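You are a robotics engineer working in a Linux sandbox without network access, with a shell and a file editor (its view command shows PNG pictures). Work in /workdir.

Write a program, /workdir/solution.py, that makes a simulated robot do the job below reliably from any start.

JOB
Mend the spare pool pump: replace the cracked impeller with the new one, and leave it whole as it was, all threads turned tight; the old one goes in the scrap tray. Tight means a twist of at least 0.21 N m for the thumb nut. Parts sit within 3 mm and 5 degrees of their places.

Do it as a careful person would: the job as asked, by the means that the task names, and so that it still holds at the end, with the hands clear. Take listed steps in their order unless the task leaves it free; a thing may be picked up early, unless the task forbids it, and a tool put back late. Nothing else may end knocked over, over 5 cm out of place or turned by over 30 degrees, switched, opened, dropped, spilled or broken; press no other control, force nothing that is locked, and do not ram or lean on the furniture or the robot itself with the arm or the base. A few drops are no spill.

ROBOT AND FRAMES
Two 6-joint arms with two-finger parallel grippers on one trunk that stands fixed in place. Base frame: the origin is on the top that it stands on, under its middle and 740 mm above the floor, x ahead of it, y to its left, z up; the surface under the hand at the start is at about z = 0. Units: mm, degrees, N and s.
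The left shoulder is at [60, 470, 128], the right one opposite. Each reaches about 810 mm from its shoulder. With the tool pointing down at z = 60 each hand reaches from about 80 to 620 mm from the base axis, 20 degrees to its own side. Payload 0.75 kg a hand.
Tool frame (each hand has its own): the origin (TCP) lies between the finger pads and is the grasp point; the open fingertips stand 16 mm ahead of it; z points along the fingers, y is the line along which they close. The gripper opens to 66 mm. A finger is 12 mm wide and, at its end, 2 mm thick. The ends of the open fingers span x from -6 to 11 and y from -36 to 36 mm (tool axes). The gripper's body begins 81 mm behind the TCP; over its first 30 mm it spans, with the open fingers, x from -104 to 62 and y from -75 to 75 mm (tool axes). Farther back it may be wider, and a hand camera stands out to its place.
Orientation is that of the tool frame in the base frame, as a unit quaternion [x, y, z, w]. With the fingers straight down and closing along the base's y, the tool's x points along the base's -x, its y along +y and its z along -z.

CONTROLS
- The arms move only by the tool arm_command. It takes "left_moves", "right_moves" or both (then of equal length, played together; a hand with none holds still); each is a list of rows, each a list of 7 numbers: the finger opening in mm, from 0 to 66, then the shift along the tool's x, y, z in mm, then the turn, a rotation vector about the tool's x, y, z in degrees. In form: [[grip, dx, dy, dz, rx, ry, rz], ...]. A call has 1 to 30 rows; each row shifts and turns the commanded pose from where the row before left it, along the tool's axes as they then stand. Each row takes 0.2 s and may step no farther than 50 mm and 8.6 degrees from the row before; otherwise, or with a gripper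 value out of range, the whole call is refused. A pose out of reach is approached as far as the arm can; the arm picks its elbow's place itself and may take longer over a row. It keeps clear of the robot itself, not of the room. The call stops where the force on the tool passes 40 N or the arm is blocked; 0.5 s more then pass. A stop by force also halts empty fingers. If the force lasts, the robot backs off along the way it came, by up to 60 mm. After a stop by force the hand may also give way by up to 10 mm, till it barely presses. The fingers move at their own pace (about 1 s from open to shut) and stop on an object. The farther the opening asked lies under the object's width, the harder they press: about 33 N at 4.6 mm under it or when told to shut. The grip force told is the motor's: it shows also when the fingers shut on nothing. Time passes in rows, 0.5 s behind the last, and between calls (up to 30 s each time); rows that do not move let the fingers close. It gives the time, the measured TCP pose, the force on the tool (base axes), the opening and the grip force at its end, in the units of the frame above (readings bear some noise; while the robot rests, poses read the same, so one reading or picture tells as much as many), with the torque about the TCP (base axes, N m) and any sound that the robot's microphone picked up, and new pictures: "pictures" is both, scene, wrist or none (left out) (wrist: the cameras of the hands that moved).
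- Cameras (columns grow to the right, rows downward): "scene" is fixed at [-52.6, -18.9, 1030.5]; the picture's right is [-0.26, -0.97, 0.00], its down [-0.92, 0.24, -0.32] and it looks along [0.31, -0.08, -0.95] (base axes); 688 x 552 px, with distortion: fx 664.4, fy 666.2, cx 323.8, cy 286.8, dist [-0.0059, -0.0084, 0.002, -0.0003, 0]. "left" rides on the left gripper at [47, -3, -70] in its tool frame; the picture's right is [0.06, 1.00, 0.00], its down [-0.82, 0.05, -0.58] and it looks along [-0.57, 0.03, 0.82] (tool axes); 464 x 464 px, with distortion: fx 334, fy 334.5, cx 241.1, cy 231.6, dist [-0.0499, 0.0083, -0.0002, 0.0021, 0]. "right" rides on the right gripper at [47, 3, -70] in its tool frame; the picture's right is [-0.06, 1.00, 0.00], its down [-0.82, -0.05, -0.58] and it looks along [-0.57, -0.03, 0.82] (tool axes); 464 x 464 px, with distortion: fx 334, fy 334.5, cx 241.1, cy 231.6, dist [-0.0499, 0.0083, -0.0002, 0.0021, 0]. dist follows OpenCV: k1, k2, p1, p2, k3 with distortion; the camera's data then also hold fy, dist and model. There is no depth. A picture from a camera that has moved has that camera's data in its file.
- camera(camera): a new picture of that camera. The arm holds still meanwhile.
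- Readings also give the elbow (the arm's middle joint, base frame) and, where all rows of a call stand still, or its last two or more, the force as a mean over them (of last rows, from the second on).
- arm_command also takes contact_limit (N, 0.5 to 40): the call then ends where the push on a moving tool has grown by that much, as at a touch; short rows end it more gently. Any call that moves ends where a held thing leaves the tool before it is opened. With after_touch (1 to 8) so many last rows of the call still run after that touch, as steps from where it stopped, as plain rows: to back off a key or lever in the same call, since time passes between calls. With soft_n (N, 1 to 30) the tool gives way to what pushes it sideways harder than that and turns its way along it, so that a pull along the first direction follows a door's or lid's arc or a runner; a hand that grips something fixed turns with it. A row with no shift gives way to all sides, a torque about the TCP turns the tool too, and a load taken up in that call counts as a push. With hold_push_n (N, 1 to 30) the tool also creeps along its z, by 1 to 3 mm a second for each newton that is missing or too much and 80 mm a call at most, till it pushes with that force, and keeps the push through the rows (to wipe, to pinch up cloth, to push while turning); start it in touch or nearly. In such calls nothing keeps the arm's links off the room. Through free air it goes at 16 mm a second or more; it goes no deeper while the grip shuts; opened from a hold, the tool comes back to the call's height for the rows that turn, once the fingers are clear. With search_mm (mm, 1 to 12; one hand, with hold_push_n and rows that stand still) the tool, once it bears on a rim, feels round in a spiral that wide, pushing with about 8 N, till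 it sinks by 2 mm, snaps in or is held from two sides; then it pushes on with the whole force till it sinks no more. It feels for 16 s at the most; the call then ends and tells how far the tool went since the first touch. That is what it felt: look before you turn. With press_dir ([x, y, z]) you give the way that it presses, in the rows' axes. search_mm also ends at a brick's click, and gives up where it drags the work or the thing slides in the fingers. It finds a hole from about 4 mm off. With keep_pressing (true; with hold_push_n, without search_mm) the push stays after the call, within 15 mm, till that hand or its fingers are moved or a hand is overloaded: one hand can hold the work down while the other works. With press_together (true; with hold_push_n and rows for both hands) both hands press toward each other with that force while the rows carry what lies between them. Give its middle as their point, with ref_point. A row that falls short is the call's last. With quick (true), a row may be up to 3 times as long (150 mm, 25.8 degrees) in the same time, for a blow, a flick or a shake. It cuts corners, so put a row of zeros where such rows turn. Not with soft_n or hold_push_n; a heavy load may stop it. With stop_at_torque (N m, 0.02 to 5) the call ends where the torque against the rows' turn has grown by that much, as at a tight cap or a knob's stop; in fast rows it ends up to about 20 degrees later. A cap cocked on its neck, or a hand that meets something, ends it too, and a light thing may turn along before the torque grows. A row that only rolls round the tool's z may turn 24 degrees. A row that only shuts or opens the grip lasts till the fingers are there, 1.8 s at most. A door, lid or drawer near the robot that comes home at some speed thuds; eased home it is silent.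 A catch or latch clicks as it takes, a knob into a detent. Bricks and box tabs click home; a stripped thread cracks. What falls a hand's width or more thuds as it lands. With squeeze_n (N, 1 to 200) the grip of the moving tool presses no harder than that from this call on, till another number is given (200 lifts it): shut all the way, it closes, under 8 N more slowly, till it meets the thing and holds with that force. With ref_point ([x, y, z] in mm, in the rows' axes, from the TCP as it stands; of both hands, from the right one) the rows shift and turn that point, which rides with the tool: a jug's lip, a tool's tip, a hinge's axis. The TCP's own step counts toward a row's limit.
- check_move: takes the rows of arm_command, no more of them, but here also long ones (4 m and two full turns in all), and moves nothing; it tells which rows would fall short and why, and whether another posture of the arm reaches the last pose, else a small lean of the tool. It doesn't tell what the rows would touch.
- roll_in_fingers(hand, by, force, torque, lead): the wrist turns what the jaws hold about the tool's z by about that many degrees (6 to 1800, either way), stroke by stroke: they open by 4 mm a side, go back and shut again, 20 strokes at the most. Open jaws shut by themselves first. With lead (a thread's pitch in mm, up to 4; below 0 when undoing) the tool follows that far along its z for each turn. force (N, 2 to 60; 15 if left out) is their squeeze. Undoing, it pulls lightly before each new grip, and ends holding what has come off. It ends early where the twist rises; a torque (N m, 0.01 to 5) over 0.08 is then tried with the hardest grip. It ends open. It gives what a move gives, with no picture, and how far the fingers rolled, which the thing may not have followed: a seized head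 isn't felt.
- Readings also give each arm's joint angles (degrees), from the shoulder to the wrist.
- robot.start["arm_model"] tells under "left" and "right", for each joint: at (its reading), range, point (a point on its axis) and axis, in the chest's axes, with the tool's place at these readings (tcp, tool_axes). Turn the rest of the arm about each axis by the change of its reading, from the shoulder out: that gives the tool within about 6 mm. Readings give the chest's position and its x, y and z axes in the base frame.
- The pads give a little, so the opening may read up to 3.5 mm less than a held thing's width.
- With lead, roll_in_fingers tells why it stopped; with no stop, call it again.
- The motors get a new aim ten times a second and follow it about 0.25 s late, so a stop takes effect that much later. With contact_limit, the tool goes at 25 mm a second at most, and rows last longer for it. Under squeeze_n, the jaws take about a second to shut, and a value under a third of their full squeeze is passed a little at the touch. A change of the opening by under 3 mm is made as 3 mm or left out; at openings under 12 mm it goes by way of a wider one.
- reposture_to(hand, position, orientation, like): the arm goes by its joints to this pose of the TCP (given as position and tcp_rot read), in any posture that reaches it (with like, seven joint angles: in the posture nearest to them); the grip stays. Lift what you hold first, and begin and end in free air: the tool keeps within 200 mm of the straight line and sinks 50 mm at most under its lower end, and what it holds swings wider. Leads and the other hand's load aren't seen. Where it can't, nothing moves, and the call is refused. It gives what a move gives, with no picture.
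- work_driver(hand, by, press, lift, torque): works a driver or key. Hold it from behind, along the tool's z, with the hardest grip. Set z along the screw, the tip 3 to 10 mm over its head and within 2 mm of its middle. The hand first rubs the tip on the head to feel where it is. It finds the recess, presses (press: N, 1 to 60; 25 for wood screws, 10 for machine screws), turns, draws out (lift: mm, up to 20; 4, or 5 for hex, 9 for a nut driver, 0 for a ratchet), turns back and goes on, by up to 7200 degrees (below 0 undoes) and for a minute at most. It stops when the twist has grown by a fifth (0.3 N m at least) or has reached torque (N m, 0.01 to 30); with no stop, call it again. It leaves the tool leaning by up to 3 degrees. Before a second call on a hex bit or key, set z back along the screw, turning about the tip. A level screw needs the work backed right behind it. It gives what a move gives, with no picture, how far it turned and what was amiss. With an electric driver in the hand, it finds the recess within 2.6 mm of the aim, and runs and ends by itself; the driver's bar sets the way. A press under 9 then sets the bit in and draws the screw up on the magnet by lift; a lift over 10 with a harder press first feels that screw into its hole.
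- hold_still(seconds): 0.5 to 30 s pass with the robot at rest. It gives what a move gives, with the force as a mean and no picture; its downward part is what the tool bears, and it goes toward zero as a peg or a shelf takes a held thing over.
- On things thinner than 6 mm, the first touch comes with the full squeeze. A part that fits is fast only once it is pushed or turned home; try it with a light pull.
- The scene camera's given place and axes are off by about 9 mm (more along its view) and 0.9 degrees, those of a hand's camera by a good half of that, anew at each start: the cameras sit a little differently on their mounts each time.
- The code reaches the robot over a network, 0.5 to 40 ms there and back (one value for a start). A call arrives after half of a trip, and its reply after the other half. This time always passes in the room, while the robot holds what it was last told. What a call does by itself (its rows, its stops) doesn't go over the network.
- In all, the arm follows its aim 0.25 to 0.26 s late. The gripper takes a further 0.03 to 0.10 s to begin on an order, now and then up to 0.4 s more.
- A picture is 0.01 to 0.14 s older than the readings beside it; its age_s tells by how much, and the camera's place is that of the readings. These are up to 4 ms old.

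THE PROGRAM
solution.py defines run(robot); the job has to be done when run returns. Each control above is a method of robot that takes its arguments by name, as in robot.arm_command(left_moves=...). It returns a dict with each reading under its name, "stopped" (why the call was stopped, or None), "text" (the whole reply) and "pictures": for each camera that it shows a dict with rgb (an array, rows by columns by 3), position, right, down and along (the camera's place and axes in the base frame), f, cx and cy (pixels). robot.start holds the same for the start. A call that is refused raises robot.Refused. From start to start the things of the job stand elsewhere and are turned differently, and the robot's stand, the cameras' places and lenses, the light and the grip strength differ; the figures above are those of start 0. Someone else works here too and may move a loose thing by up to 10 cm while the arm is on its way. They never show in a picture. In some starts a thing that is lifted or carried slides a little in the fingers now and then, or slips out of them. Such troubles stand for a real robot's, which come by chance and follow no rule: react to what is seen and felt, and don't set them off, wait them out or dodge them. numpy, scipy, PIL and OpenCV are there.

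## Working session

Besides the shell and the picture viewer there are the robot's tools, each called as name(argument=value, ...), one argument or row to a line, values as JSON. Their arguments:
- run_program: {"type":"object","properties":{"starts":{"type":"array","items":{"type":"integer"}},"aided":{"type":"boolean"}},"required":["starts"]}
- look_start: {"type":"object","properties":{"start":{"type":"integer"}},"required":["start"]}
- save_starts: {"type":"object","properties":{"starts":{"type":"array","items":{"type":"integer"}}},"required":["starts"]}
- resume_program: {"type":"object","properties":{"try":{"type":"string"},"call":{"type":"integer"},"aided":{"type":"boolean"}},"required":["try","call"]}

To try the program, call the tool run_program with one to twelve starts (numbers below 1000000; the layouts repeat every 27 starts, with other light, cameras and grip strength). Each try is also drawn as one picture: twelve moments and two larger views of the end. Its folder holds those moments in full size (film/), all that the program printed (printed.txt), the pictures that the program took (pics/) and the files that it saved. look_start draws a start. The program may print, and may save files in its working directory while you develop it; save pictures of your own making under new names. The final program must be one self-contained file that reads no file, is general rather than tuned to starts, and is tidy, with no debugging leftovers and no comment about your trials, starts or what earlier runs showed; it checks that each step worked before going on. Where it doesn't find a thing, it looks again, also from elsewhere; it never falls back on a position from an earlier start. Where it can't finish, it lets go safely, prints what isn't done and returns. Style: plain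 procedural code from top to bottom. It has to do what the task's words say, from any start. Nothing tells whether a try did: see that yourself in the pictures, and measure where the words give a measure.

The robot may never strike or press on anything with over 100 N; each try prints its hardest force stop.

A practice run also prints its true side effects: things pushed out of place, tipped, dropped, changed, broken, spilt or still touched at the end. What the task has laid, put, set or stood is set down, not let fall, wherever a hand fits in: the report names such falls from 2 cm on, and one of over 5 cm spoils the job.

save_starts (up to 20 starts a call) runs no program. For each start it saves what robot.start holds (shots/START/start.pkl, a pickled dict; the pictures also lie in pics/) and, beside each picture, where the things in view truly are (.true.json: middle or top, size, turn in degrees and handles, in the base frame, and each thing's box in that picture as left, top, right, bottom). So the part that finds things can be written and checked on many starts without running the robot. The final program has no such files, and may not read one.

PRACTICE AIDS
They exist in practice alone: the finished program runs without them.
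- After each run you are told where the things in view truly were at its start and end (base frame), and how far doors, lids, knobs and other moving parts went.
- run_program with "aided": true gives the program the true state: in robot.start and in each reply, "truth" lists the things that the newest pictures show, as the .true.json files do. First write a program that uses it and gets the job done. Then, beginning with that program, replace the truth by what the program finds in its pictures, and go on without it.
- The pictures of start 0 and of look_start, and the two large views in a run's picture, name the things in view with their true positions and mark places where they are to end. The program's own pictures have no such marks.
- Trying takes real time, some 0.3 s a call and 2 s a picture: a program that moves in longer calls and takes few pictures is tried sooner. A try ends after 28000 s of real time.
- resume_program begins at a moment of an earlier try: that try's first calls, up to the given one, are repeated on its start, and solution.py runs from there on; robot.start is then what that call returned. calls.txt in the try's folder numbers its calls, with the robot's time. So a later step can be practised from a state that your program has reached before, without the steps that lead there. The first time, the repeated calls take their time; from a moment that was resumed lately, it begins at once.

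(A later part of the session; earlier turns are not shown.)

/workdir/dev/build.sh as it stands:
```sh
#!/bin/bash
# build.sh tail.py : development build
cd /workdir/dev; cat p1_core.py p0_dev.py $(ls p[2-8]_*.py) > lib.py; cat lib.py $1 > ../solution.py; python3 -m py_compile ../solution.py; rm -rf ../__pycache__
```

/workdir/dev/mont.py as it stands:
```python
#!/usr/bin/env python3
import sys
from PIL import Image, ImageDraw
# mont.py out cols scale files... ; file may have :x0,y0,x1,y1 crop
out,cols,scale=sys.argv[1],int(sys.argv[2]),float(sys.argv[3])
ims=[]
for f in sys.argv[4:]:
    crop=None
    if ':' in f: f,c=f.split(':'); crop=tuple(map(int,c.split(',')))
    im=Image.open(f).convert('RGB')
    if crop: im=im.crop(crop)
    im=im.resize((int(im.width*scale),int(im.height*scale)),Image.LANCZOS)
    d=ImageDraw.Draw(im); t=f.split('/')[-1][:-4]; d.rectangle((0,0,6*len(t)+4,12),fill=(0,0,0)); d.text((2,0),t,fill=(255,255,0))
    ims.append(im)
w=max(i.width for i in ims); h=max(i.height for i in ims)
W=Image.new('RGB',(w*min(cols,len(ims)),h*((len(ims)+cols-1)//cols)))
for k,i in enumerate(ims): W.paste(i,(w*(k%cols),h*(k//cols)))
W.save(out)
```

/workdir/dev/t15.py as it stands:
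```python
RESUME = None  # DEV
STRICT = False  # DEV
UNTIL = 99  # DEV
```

View /workdir/pics/m.png

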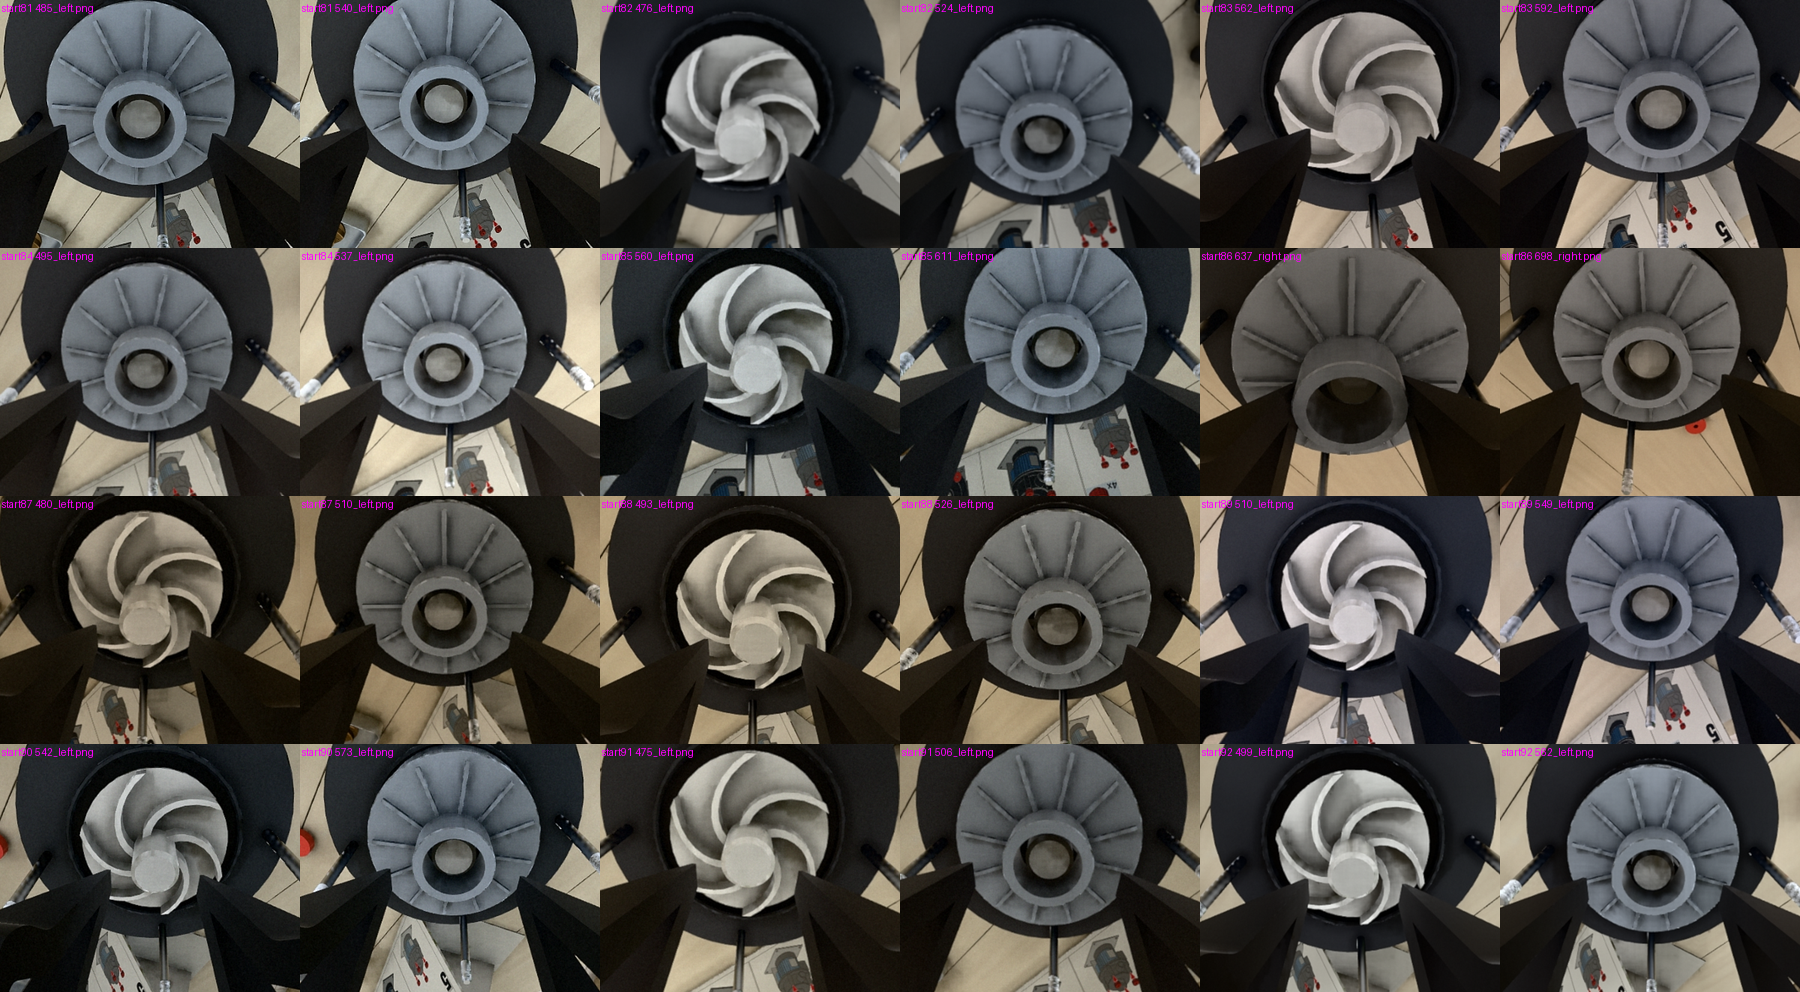

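```bash
cd /workdir/runs/068_start86/pics; ls *.png | awk -F_ '$1>440 && $1<760' | tr '\n' ' '; /workdir/dev/mont.py /workdir/pics/m.png 5 0.75 $(ls *.png | awk -F_ '$1>470 && $1<705' | tail -20); cd ../../068_start89/pics; ls *.png | sort -n | awk -F_ '$1>580' | tr '\n' ' '
```

```text
445_right.png 448_right.png 450_right.png 454_right.png 458_right.png 460_right.png 477_right.png 480_right.png 483_right.png 486_right.png 488_right.png 503_right.png 536_right.png 566_right.png 600_right.png 637_right.png 639_right.png 657_right.png 659_right.png 662_right.png 667_right.png 670_right.png 685_right.png 698_right.png 700_right.png 704_right.png 709_right.png 711_right.png 742_right.png 745_left.png 749_left.png 753_left.png 755_left.png 593_left.png 596_left.png 600_left.png 603_left.png 606_left.png 623_left.png 627_left.png 682_left.png 684_left.png 689_left.png 694_left.png 696_left.png 713_left.png 718_left.png 831_left.png 833_left.png 837_left.png 841_left.png 844_left.png 854_left.png 857_left.png 874_left.png 876_left.png 882_left.png 886_left.png 889_left.png 899_left.png 935_left.png 938_left.png 996_left.png 999_left.png 1003_left.png 1007_left.png 1009_left.png 1019_left.png 1044_left.png 1048_left.png 1131_left.png 
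```

View /workdir/pics/m.png

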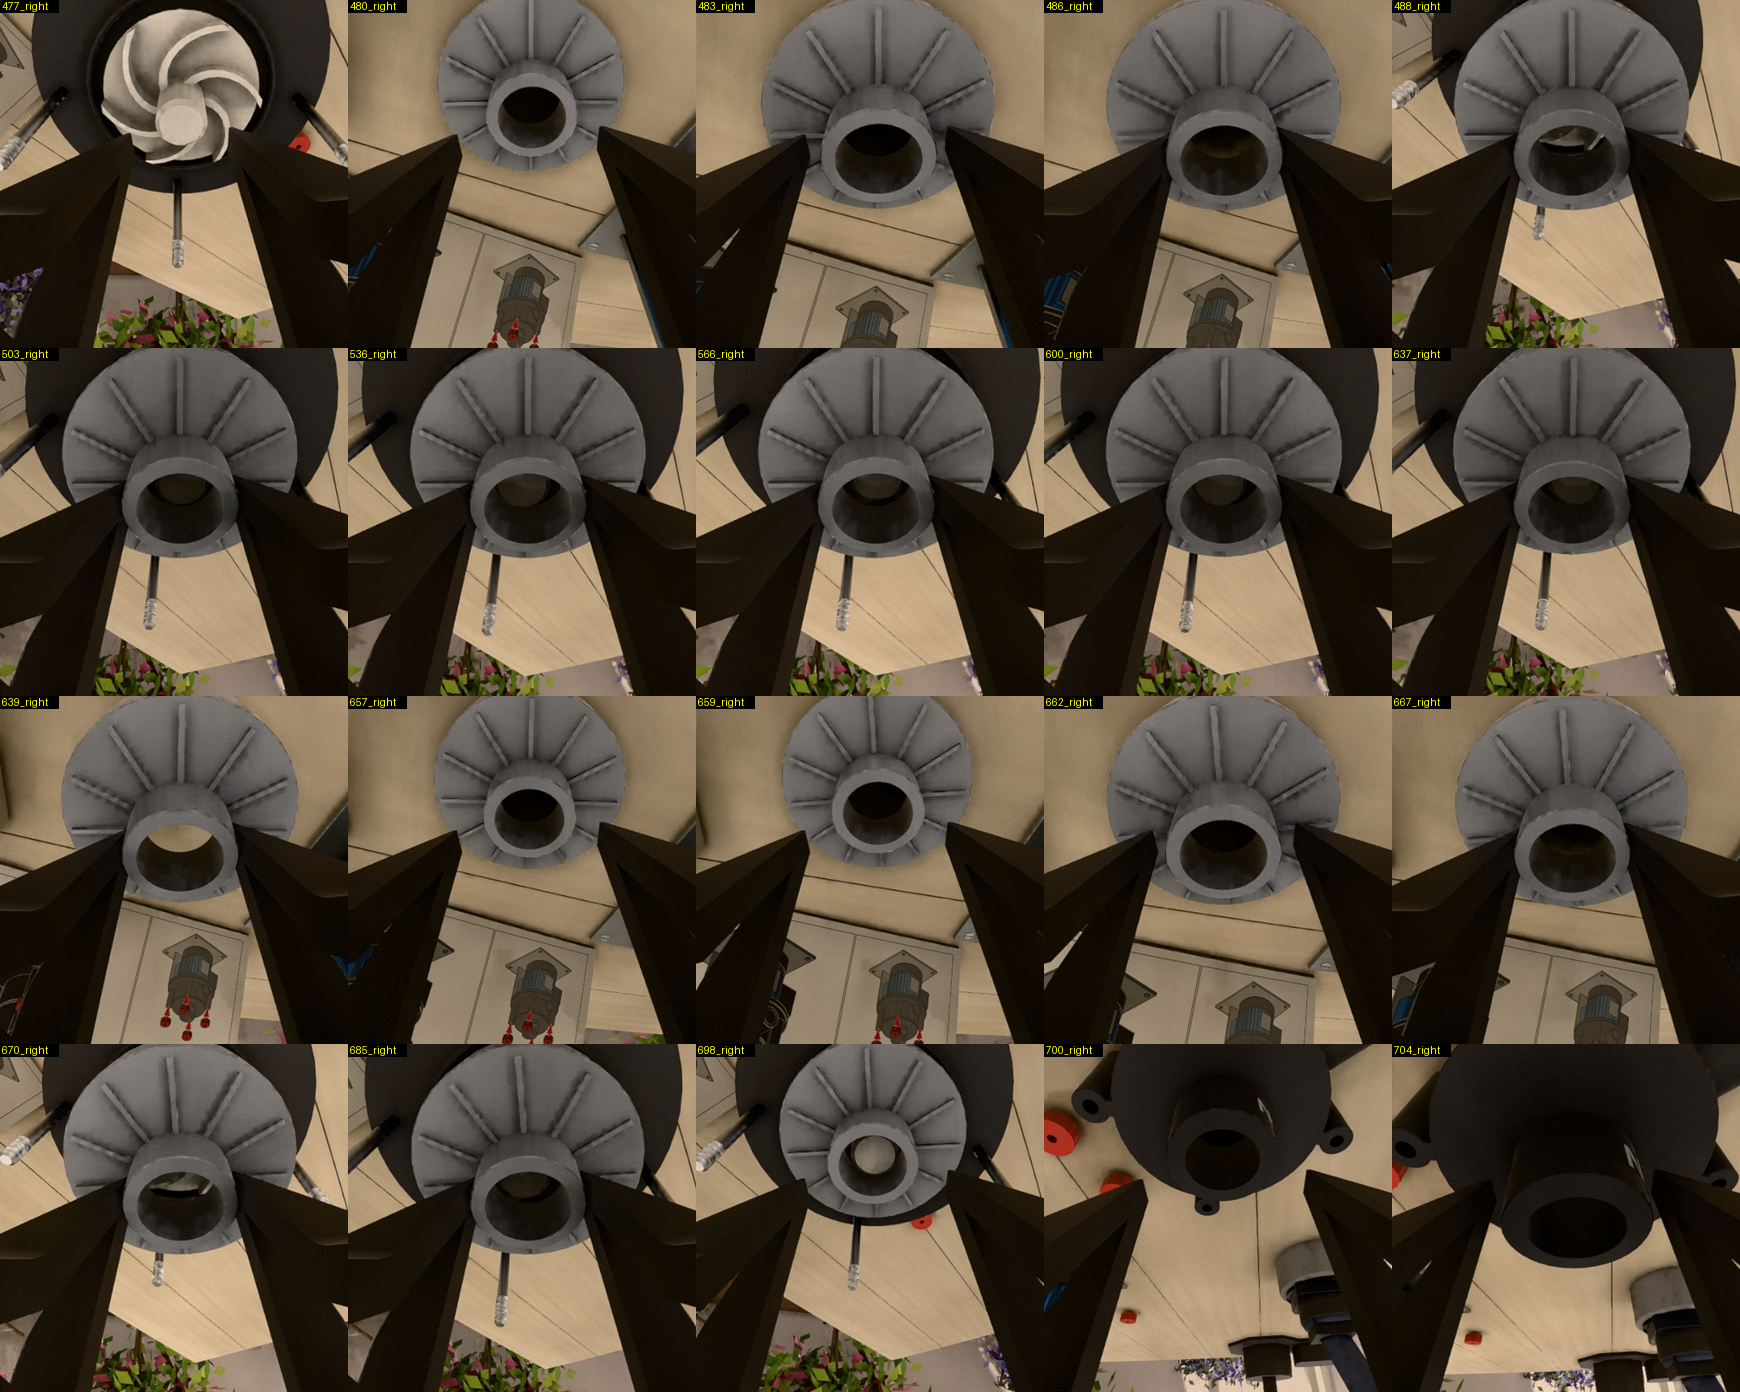

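```bash
cd /workdir/dev; ./build.sh t15.py
```

```text
(no output)
```

run_program(
  starts=[86,89,85,92,84,81],
  aided=true,
)

```text
start 86: the program ran to its end; ended at 1643 s after 1021 calls; force stops 0; side effects: none; picture: runs/069_start86/film.png
truly, at the start (base frame, mm): new impeller middle [190.0, -68.0, 16.0], turned -46.0 degrees; pump diffuser middle [348.0, -35.0, 161.0], turned -90.0 degrees; pump housing middle [334.0, -35.0, 181.0], turned -90.0 degrees; thumb nut middle [303.0, 10.0, 202.0], turned -90.0 degrees; thumb nut middle [394.0, 10.0, 202.0], turned -90.0 degrees; thumb nut middle [303.0, -81.0, 202.0], turned -90.0 degrees; thumb nut middle [394.0, -81.0, 202.0], turned -90.0 degrees; spare scrap top [328.0, -385.0, 4.0], turned -90.0 degrees; leaflet middle [528.0, -317.0, 133.0], turned -98.0 degrees; scrap tray middle [328.0, -385.0, 15.0], turned -90.0 degrees
truly, at the end (base frame, mm): pump diffuser middle [347.0, -36.0, 161.0], turned -90.0 degrees; pump housing middle [335.0, -35.0, 181.0], turned -90.0 degrees; thumb nut middle [303.0, 10.0, 202.0], turned -1.0 degrees; thumb nut middle [394.0, 10.0, 202.0], turned -6.0 degrees; thumb nut middle [303.0, -81.0, 202.0], turned 12.0 degrees; thumb nut middle [394.0, -81.0, 202.0], turned -39.0 degrees; cracked impeller middle [327.0, -388.0, 20.0], turned -75.0 degrees; spare scrap top [328.0, -385.0, 4.0], turned -90.0 degrees; scrap tray middle [328.0, -385.0, 15.0], turned -90.0 degrees; leaflet middle [528.0, -317.0, 133.0], turned -98.0 degrees
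The first nut is tight, at about 0.39 N m.
The third nut is tight, at about 0.41 N m.
The second nut is tight, at about 0.45 N m.
The fourth nut is tight, at about 0.39 N m.
The pump is mended.

start 89: the program ran to its end; ended at 1877 s after 1059 calls; force stops 0; side effects: none; picture: runs/069_start89/film.png
truly, at the start (base frame, mm): new impeller middle [192.0, 2.0, 16.0], turned 160.0 degrees; pump housing middle [370.0, 71.0, 181.0], turned -90.0 degrees; thumb nut middle [338.0, 116.0, 202.0], turned -90.0 degrees; thumb nut middle [429.0, 116.0, 202.0], turned -90.0 degrees; thumb nut middle [338.0, 25.0, 202.0], turned -90.0 degrees; thumb nut middle [429.0, 25.0, 202.0], turned -90.0 degrees; spare scrap top [363.0, -279.0, 4.0], turned -90.0 degrees; scrap tray middle [363.0, -279.0, 15.0], turned -90.0 degrees
truly, at the end (base frame, mm): pump housing middle [370.0, 71.0, 181.0], turned -90.0 degrees; thumb nut middle [338.0, 116.0, 202.0], turned 69.0 degrees; thumb nut middle [429.0, 116.0, 202.0], turned -48.0 degrees; thumb nut middle [338.0, 25.0, 202.0], turned 17.0 degrees; thumb nut middle [429.0, 25.0, 202.0], turned -29.0 degrees; cracked impeller middle [363.0, -282.0, 20.0], turned -121.0 degrees; spare scrap top [363.0, -279.0, 4.0], turned -90.0 degrees; scrap tray middle [363.0, -279.0, 15.0], turned -90.0 degrees
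Mishap: the diffuser isn't in its seat.
The first nut is tight, at about 0.45 N m.
The third nut is tight, at about 0.40 N m.
The second nut is tight, at about 0.41 N m.
The fourth nut is tight, at about 0.49 N m.
The pump is mended.

start 85: the program ran to its end; ended at 1778 s after 993 calls; force stops 0; side effects: none; picture: runs/069_start85/film.png
truly, at the start (base frame, mm): new impeller middle [203.0, 17.0, 16.0], turned -28.0 degrees; pump housing middle [370.0, 71.0, 181.0], turned -90.0 degrees; thumb nut middle [338.0, 116.0, 202.0], turned -90.0 degrees; thumb nut middle [429.0, 116.0, 202.0], turned -90.0 degrees; thumb nut middle [338.0, 25.0, 202.0], turned -90.0 degrees; thumb nut middle [429.0, 25.0, 202.0], turned -90.0 degrees; spare scrap top [363.0, -279.0, 4.0], turned -90.0 degrees; scrap tray middle [363.0, -279.0, 15.0], turned -90.0 degrees
truly, at the end (base frame, mm): pump housing middle [369.0, 70.0, 181.0], turned -90.0 degrees; thumb nut middle [338.0, 116.0, 202.0], turned -43.0 degrees; thumb nut middle [429.0, 116.0, 202.0], turned -22.0 degrees; thumb nut middle [338.0, 25.0, 202.0], turned 16.0 degrees; thumb nut middle [429.0, 25.0, 202.0], turned -65.0 degrees; cracked impeller middle [360.0, -279.0, 20.0], turned -142.0 degrees; spare scrap top [363.0, -279.0, 4.0], turned -90.0 degrees; scrap tray middle [363.0, -279.0, 15.0], turned -90.0 degrees
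The first nut is tight, at about 0.53 N m.
The third nut is tight, at about 0.39 N m.
The second nut is tight, at about 0.39 N m.
The fourth nut is tight, at about 0.42 N m.
The pump is mended.

start 92: the program ran to its end; ended at 1619 s after 1008 calls; force stops 0; side effects: none; picture: runs/069_start92/film.png
truly, at the start (base frame, mm): new impeller middle [192.0, -68.0, 16.0], turned 140.0 degrees; pump housing middle [334.0, 106.0, 181.0], turned -90.0 degrees; thumb nut middle [303.0, 152.0, 202.0], turned -90.0 degrees; thumb nut middle [394.0, 152.0, 202.0], turned -90.0 degrees; thumb nut middle [303.0, 61.0, 202.0], turned -90.0 degrees; thumb nut middle [394.0, 61.0, 202.0], turned -90.0 degrees; spare scrap top [328.0, -244.0, 4.0], turned -90.0 degrees; scrap tray middle [328.0, -244.0, 15.0], turned -90.0 degrees; leaflet middle [525.0, -217.0, 133.0], turned -77.0 degrees
truly, at the end (base frame, mm): pump diffuser middle [348.0, 107.0, 161.0], turned -90.0 degrees; pump housing middle [335.0, 106.0, 181.0], turned -90.0 degrees; thumb nut middle [303.0, 152.0, 202.0], turned -43.0 degrees; thumb nut middle [394.0, 152.0, 202.0], turned 2.0 degrees; thumb nut middle [303.0, 61.0, 202.0], turned -29.0 degrees; thumb nut middle [394.0, 61.0, 202.0], turned 10.0 degrees; cracked impeller middle [331.0, -248.0, 20.0], turned -140.0 degrees; spare scrap top [328.0, -244.0, 4.0], turned -90.0 degrees; scrap tray middle [328.0, -244.0, 15.0], turned -90.0 degrees; leaflet middle [525.0, -217.0, 133.0], turned -77.0 degrees
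The first nut is tight, at about 0.43 N m.
The third nut is tight, at about 0.38 N m.
The second nut is tight, at about 0.44 N m.
The fourth nut is tight, at about 0.42 N m.
The pump is mended.

start 84: the program ran to its end; ended at 1524 s after 866 calls; force stops 0; side effects: none; picture: runs/069_start84/film.png
truly, at the start (base frame, mm): new impeller middle [212.0, -18.0, 16.0], turned 155.0 degrees; pump diffuser middle [348.0, 106.0, 161.0], turned -90.0 degrees; pump housing middle [334.0, 106.0, 181.0], turned -90.0 degrees; thumb nut middle [303.0, 152.0, 202.0], turned -90.0 degrees; thumb nut middle [394.0, 152.0, 202.0], turned -90.0 degrees; thumb nut middle [303.0, 61.0, 202.0], turned -90.0 degrees; thumb nut middle [394.0, 61.0, 202.0], turned -90.0 degrees; spare scrap top [328.0, -244.0, 4.0], turned -90.0 degrees; scrap tray middle [328.0, -244.0, 15.0], turned -90.0 degrees; leaflet middle [549.0, -198.0, 133.0], turned -103.0 degrees
truly, at the end (base frame, mm): pump diffuser middle [348.0, 107.0, 161.0], turned -91.0 degrees; pump housing middle [334.0, 107.0, 181.0], turned -90.0 degrees; thumb nut middle [303.0, 152.0, 202.0], turned -19.0 degrees; thumb nut middle [394.0, 152.0, 202.0], turned -9.0 degrees; thumb nut middle [303.0, 61.0, 202.0], turned -88.0 degrees; thumb nut middle [394.0, 61.0, 202.0], turned 9.0 degrees; cracked impeller middle [327.0, -239.0, 20.0], turned -122.0 degrees; spare scrap top [328.0, -244.0, 4.0], turned -90.0 degrees; scrap tray middle [328.0, -244.0, 15.0], turned -90.0 degrees; leaflet middle [549.0, -198.0, 133.0], turned -103.0 degrees
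The first nut is tight, at about 0.44 N m.
The third nut is tight, at about 0.42 N m.
The second nut is tight, at about 0.43 N m.
The fourth nut is tight, at about 0.42 N m.
The pump is mended.

start 81: the program ran to its end; ended at 1344 s after 825 calls; force stops 0; side effects: none; picture: runs/069_start81/film.png
truly, at the start (base frame, mm): new impeller middle [168.0, -18.0, 16.0], turned -116.0 degrees; pump diffuser middle [277.0, 106.0, 161.0], turned -90.0 degrees; pump housing middle [264.0, 106.0, 181.0], turned -90.0 degrees; thumb nut middle [232.0, 152.0, 202.0], turned -90.0 degrees; thumb nut middle [323.0, 152.0, 202.0], turned -90.0 degrees; thumb nut middle [232.0, 61.0, 202.0], turned -90.0 degrees; thumb nut middle [323.0, 61.0, 202.0], turned -90.0 degrees; cracked impeller middle [277.0, 106.0, 158.0], turned -90.0 degrees; spare scrap top [257.0, -244.0, 4.0], turned -90.0 degrees; scrap tray middle [257.0, -244.0, 15.0], turned -90.0 degrees; leaflet middle [478.0, -194.0, 133.0], turned -95.0 degrees
truly, at the end (base frame, mm): pump diffuser middle [278.0, 106.0, 161.0], turned -90.0 degrees; pump housing middle [263.0, 107.0, 181.0], turned -90.0 degrees; thumb nut middle [232.0, 61.0, 202.0], turned -5.0 degrees; thumb nut middle [323.0, 61.0, 202.0], turned -23.0 degrees; cracked impeller middle [259.0, -245.0, 20.0], turned -127.0 degrees; spare scrap top [257.0, -244.0, 4.0], turned -90.0 degrees; scrap tray middle [257.0, -244.0, 15.0], turned -90.0 degrees; leaflet middle [478.0, -194.0, 133.0], turned -95.0 degrees
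Mishap: the diffuser isn't where it was.
The first nut is tight, at about 0.38 N m.
The third nut is tight, at about 0.53 N m.
The second nut is tight, at about 0.44 N m.
The fourth nut is tight, at about 0.39 N m.
The pump is mended.
```

```bash
cd /workdir; cp dev/bak/final_c.py solution.py; cd runs; for d in 069_*/; do echo "== $d"; grep -h "FITTED\|TROUBLE\|STOPPED\|TEXT" $d/notes.txt | cut -c1-170; grep -h "probe" $d/notes.txt | grep -v nut | cut -c1-150; done
```

```text
== 069_start81/
[397 721s] FITTED new impeller True [ 0.03  0.42 -0.08] 0.05 [ 0.1 -0.2]
[399 727s] TROUBLE put_in diffuser the diffuser isn't where it was
[445 786s] FITTED diffuser True [1.1  0.47 0.19] 0.00 [-0.03 -0.19]
[487 832s] FITTED housing True [-0.59  0.78 -0.66] 0.08 [-0.14 -0.19]
[390 715s] probe new impeller 0 foot 141.91 [ 0.48 -0.52  4.31] TRUE [278.0, 106.0] z[142.0, 174.0] yaw -90.0 tilt 0
[430 772s] probe diffuser 0 foot 140.71 [-1.02  0.46  7.8 ] TRUE [277.0, 106.0] z[137.0, 190.0] yaw -90.0 tilt 3
[441 782s] probe diffuser 1 foot 138.28 [-0.1  -1.31  4.47] TRUE [278.0, 106.0] z[138.0, 185.0] yaw -90.0 tilt 0
[483 828s] probe housing 0 foot 139.31 [0.33 0.38 7.2 ] TRUE [264.0, 106.0] z[138.0, 226.0] yaw -90.0 tilt 1
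== 069_start84/
[426 834s] FITTED new impeller True [-0.2   0.    0.93] -0.78 [-0.02 -0.24]
[455 870s] FITTED diffuser True [-0.58  0.64  0.15] -0.71 [-0.04 -0.12]
[496 916s] FITTED housing True [-0.66  0.5  -0.2 ] -0.32 [ 0.18 -0.37]
[420 828s] probe new impeller 0 foot 142.41 [-0.03  0.02  5.17] TRUE [348.0, 106.0] z[142.0, 173.0] yaw -150.0 tilt 0
[451 866s] probe diffuser 0 foot 137.95 [-0.41 -0.27  5.14] TRUE [348.0, 106.0] z[138.0, 184.0] yaw -91.0 tilt 0
[492 912s] probe housing 0 foot 138.40 [ 1.2  -0.62  4.45] TRUE [335.0, 106.0] z[138.0, 224.0] yaw -90.0 tilt 0
== 069_start85/
[472 952s] FITTED new impeller True [ 0.07 -0.39  1.1 ] -0.07 [-0.28  0.4 ]
[504 990s] FITTED diffuser True [-0.38  0.2   0.71] -0.32 [ 0.11 -0.02]
[545 1036s] FITTED housing True [-0.41 -0.45 -0.18] -0.31 [ 0.23 -0.28]
[466 946s] probe new impeller 0 foot 141.67 [-0.31  0.02  6.19] TRUE [383.0, 70.0] z[142.0, 173.0] yaw 30.0 tilt 0
[500 986s] probe diffuser 0 foot 138.00 [0.38 0.05 4.49] TRUE [384.0, 70.0] z[138.0, 185.0] yaw -90.0 tilt 0
[541 1032s] probe housing 0 foot 138.00 [-0.25 -1.2   3.62] TRUE [369.0, 70.0] z[138.0, 224.0] yaw -90.0 tilt 0
== 069_start86/
[427 808s] FITTED new impeller True [-0.35 -0.39  1.16] 0.01 [1.42 1.31]
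[484 869s] FITTED diffuser True [-0.8  -0.25  0.15] 0.13 [ 0.21 -0.17]
[552 942s] FITTED housing True [ 0.15 -0.09 -0.21] 0.10 [0.23 0.11]
[420 801s] probe new impeller 0 foot 142.42 [-0.67 -1.68  4.18] TRUE [348.0, -36.0] z[142.0, 174.0] yaw -150.0 tilt 1
[451 837s] probe diffuser 0 foot 142.77 [-0.19 -0.65  6.87] TRUE [348.0, -34.0] z[142.0, 190.0] yaw -90.0 tilt 1
[461 847s] probe diffuser 1 foot 143.33 [-0.42  0.21  6.85] TRUE [350.0, -35.0] z[143.0, 191.0] yaw -90.0 tilt 1
[467 852s] probe diffuser 2 foot 143.35 [0.39 0.4  6.98] TRUE [349.0, -34.0] z[142.0, 190.0] yaw -90.0 tilt 1
[472 857s] probe diffuser 3 foot 143.13 [ 0.08 -0.2   7.15] TRUE [348.0, -34.0] z[142.0, 190.0] yaw -90.0 tilt 1
[480 865s] probe diffuser 4 foot 138.26 [-0.02 -0.09  6.09] TRUE [348.0, -36.0] z[138.0, 185.0] yaw -90.0 tilt 1
[505 898s] probe housing 0 foot 201.62 [-0.19 -0.32  7.05] TRUE [335.0, -34.0] z[201.0, 288.0] yaw -90.0 tilt 0
[512 904s] probe housing 1 foot 201.74 [-0.99 -0.71  6.15] TRUE [335.0, -35.0] z[200.0, 288.0] yaw -89.0 tilt 1
[521 913s] probe housing 2 foot 202.32 [ 0.53 -0.04  7.14] TRUE [335.0, -33.0] z[202.0, 288.0] yaw -91.0 tilt 0
[548 938s] probe housing 3 foot 139.27 [ 0.29 -0.87  4.22] TRUE [335.0, -35.0] z[138.0, 225.0] yaw -90.0 tilt 1
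== 069_start89/
[463 935s] FITTED new impeller True [-0.27  0.28  0.86] -0.71 [-0.36  0.13]
[515 994s] FITTED diffuser True [-0.08 -0.85 -0.05] -3.60 [-0.1  -0.09]
[515 994s] TROUBLE put_in diffuser the diffuser isn't in its seat
[540 1022s] FITTED diffuser True [-0.62  0.49  0.19] -0.08 [-0.07 -0.13]
[583 1070s] FITTED housing True [-0.6   0.02  0.01] -0.09 [ 0.05 -0.33]
[456 928s] probe new impeller 0 foot 142.37 [-0.15 -0.45  4.66] TRUE [384.0, 70.0] z[142.0, 174.0] yaw -150.0 tilt 0
[491 971s] probe diffuser 0 foot 142.95 [-0.11 -0.12  5.97] TRUE [384.0, 69.0] z[142.0, 191.0] yaw -90.0 tilt 1
[501 980s] probe diffuser 1 foot 143.73 [-0.62  0.2   7.63] TRUE [385.0, 70.0] z[142.0, 191.0] yaw -90.0 tilt 1
[511 990s] probe diffuser 2 foot 138.51 [ 0.61 -0.53  6.33] TRUE [384.0, 71.0] z[138.0, 184.0] yaw -90.0 tilt 0
[536 1018s] probe diffuser 0 foot 138.47 [0.31 0.86 6.17] TRUE [384.0, 71.0] z[138.0, 185.0] yaw -90.0 tilt 1
[579 1066s] probe housing 0 foot 138.52 [ 0.25 -1.21  4.83] TRUE [369.0, 71.0] z[138.0, 224.0] yaw -90.0 tilt 0
== 069_start92/
[444 830s] FITTED new impeller True [-0.52  0.12  1.21] 1.00 [2.37 0.95]
[495 885s] FITTED diffuser True [-0.53  0.88  0.33] -0.33 [0.19 0.04]
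[538 931s] FITTED housing True [-0.08  0.15  0.22] 0.10 [ 0.25 -0.18]
[425 812s] probe new impeller 0 foot 152.80 [ 0.48 -0.06  8.81] TRUE [348.0, 106.0] z[151.0, 184.0] yaw 150.0 tilt 1
[438 824s] probe new impeller 1 foot 142.37 [-0.41 -0.03  7.03] TRUE [348.0, 106.0] z[142.0, 173.0] yaw 152.0 tilt 0
[471 862s] probe diffuser 0 foot 143.17 [-0.57 -0.58  6.95] TRUE [348.0, 105.0] z[141.0, 191.0] yaw -90.0 tilt 2
[481 872s] probe diffuser 1 foot 143.69 [-0.64 -0.81  6.06] TRUE [350.0, 105.0] z[143.0, 191.0] yaw -90.0 tilt 1
[491 881s] probe diffuser 2 foot 138.12 [ 0.4  -0.84  5.29] TRUE [348.0, 107.0] z[138.0, 184.0] yaw -90.0 tilt 0
[534 928s] probe housing 0 foot 138.31 [ 0.91 -0.47  5.37] TRUE [335.0, 106.0] z[138.0, 224.0] yaw -90.0 tilt 0
```

```bash
cd /workdir; cmp solution.py dev/bak/final_c.py && echo same
```

```text
same
```

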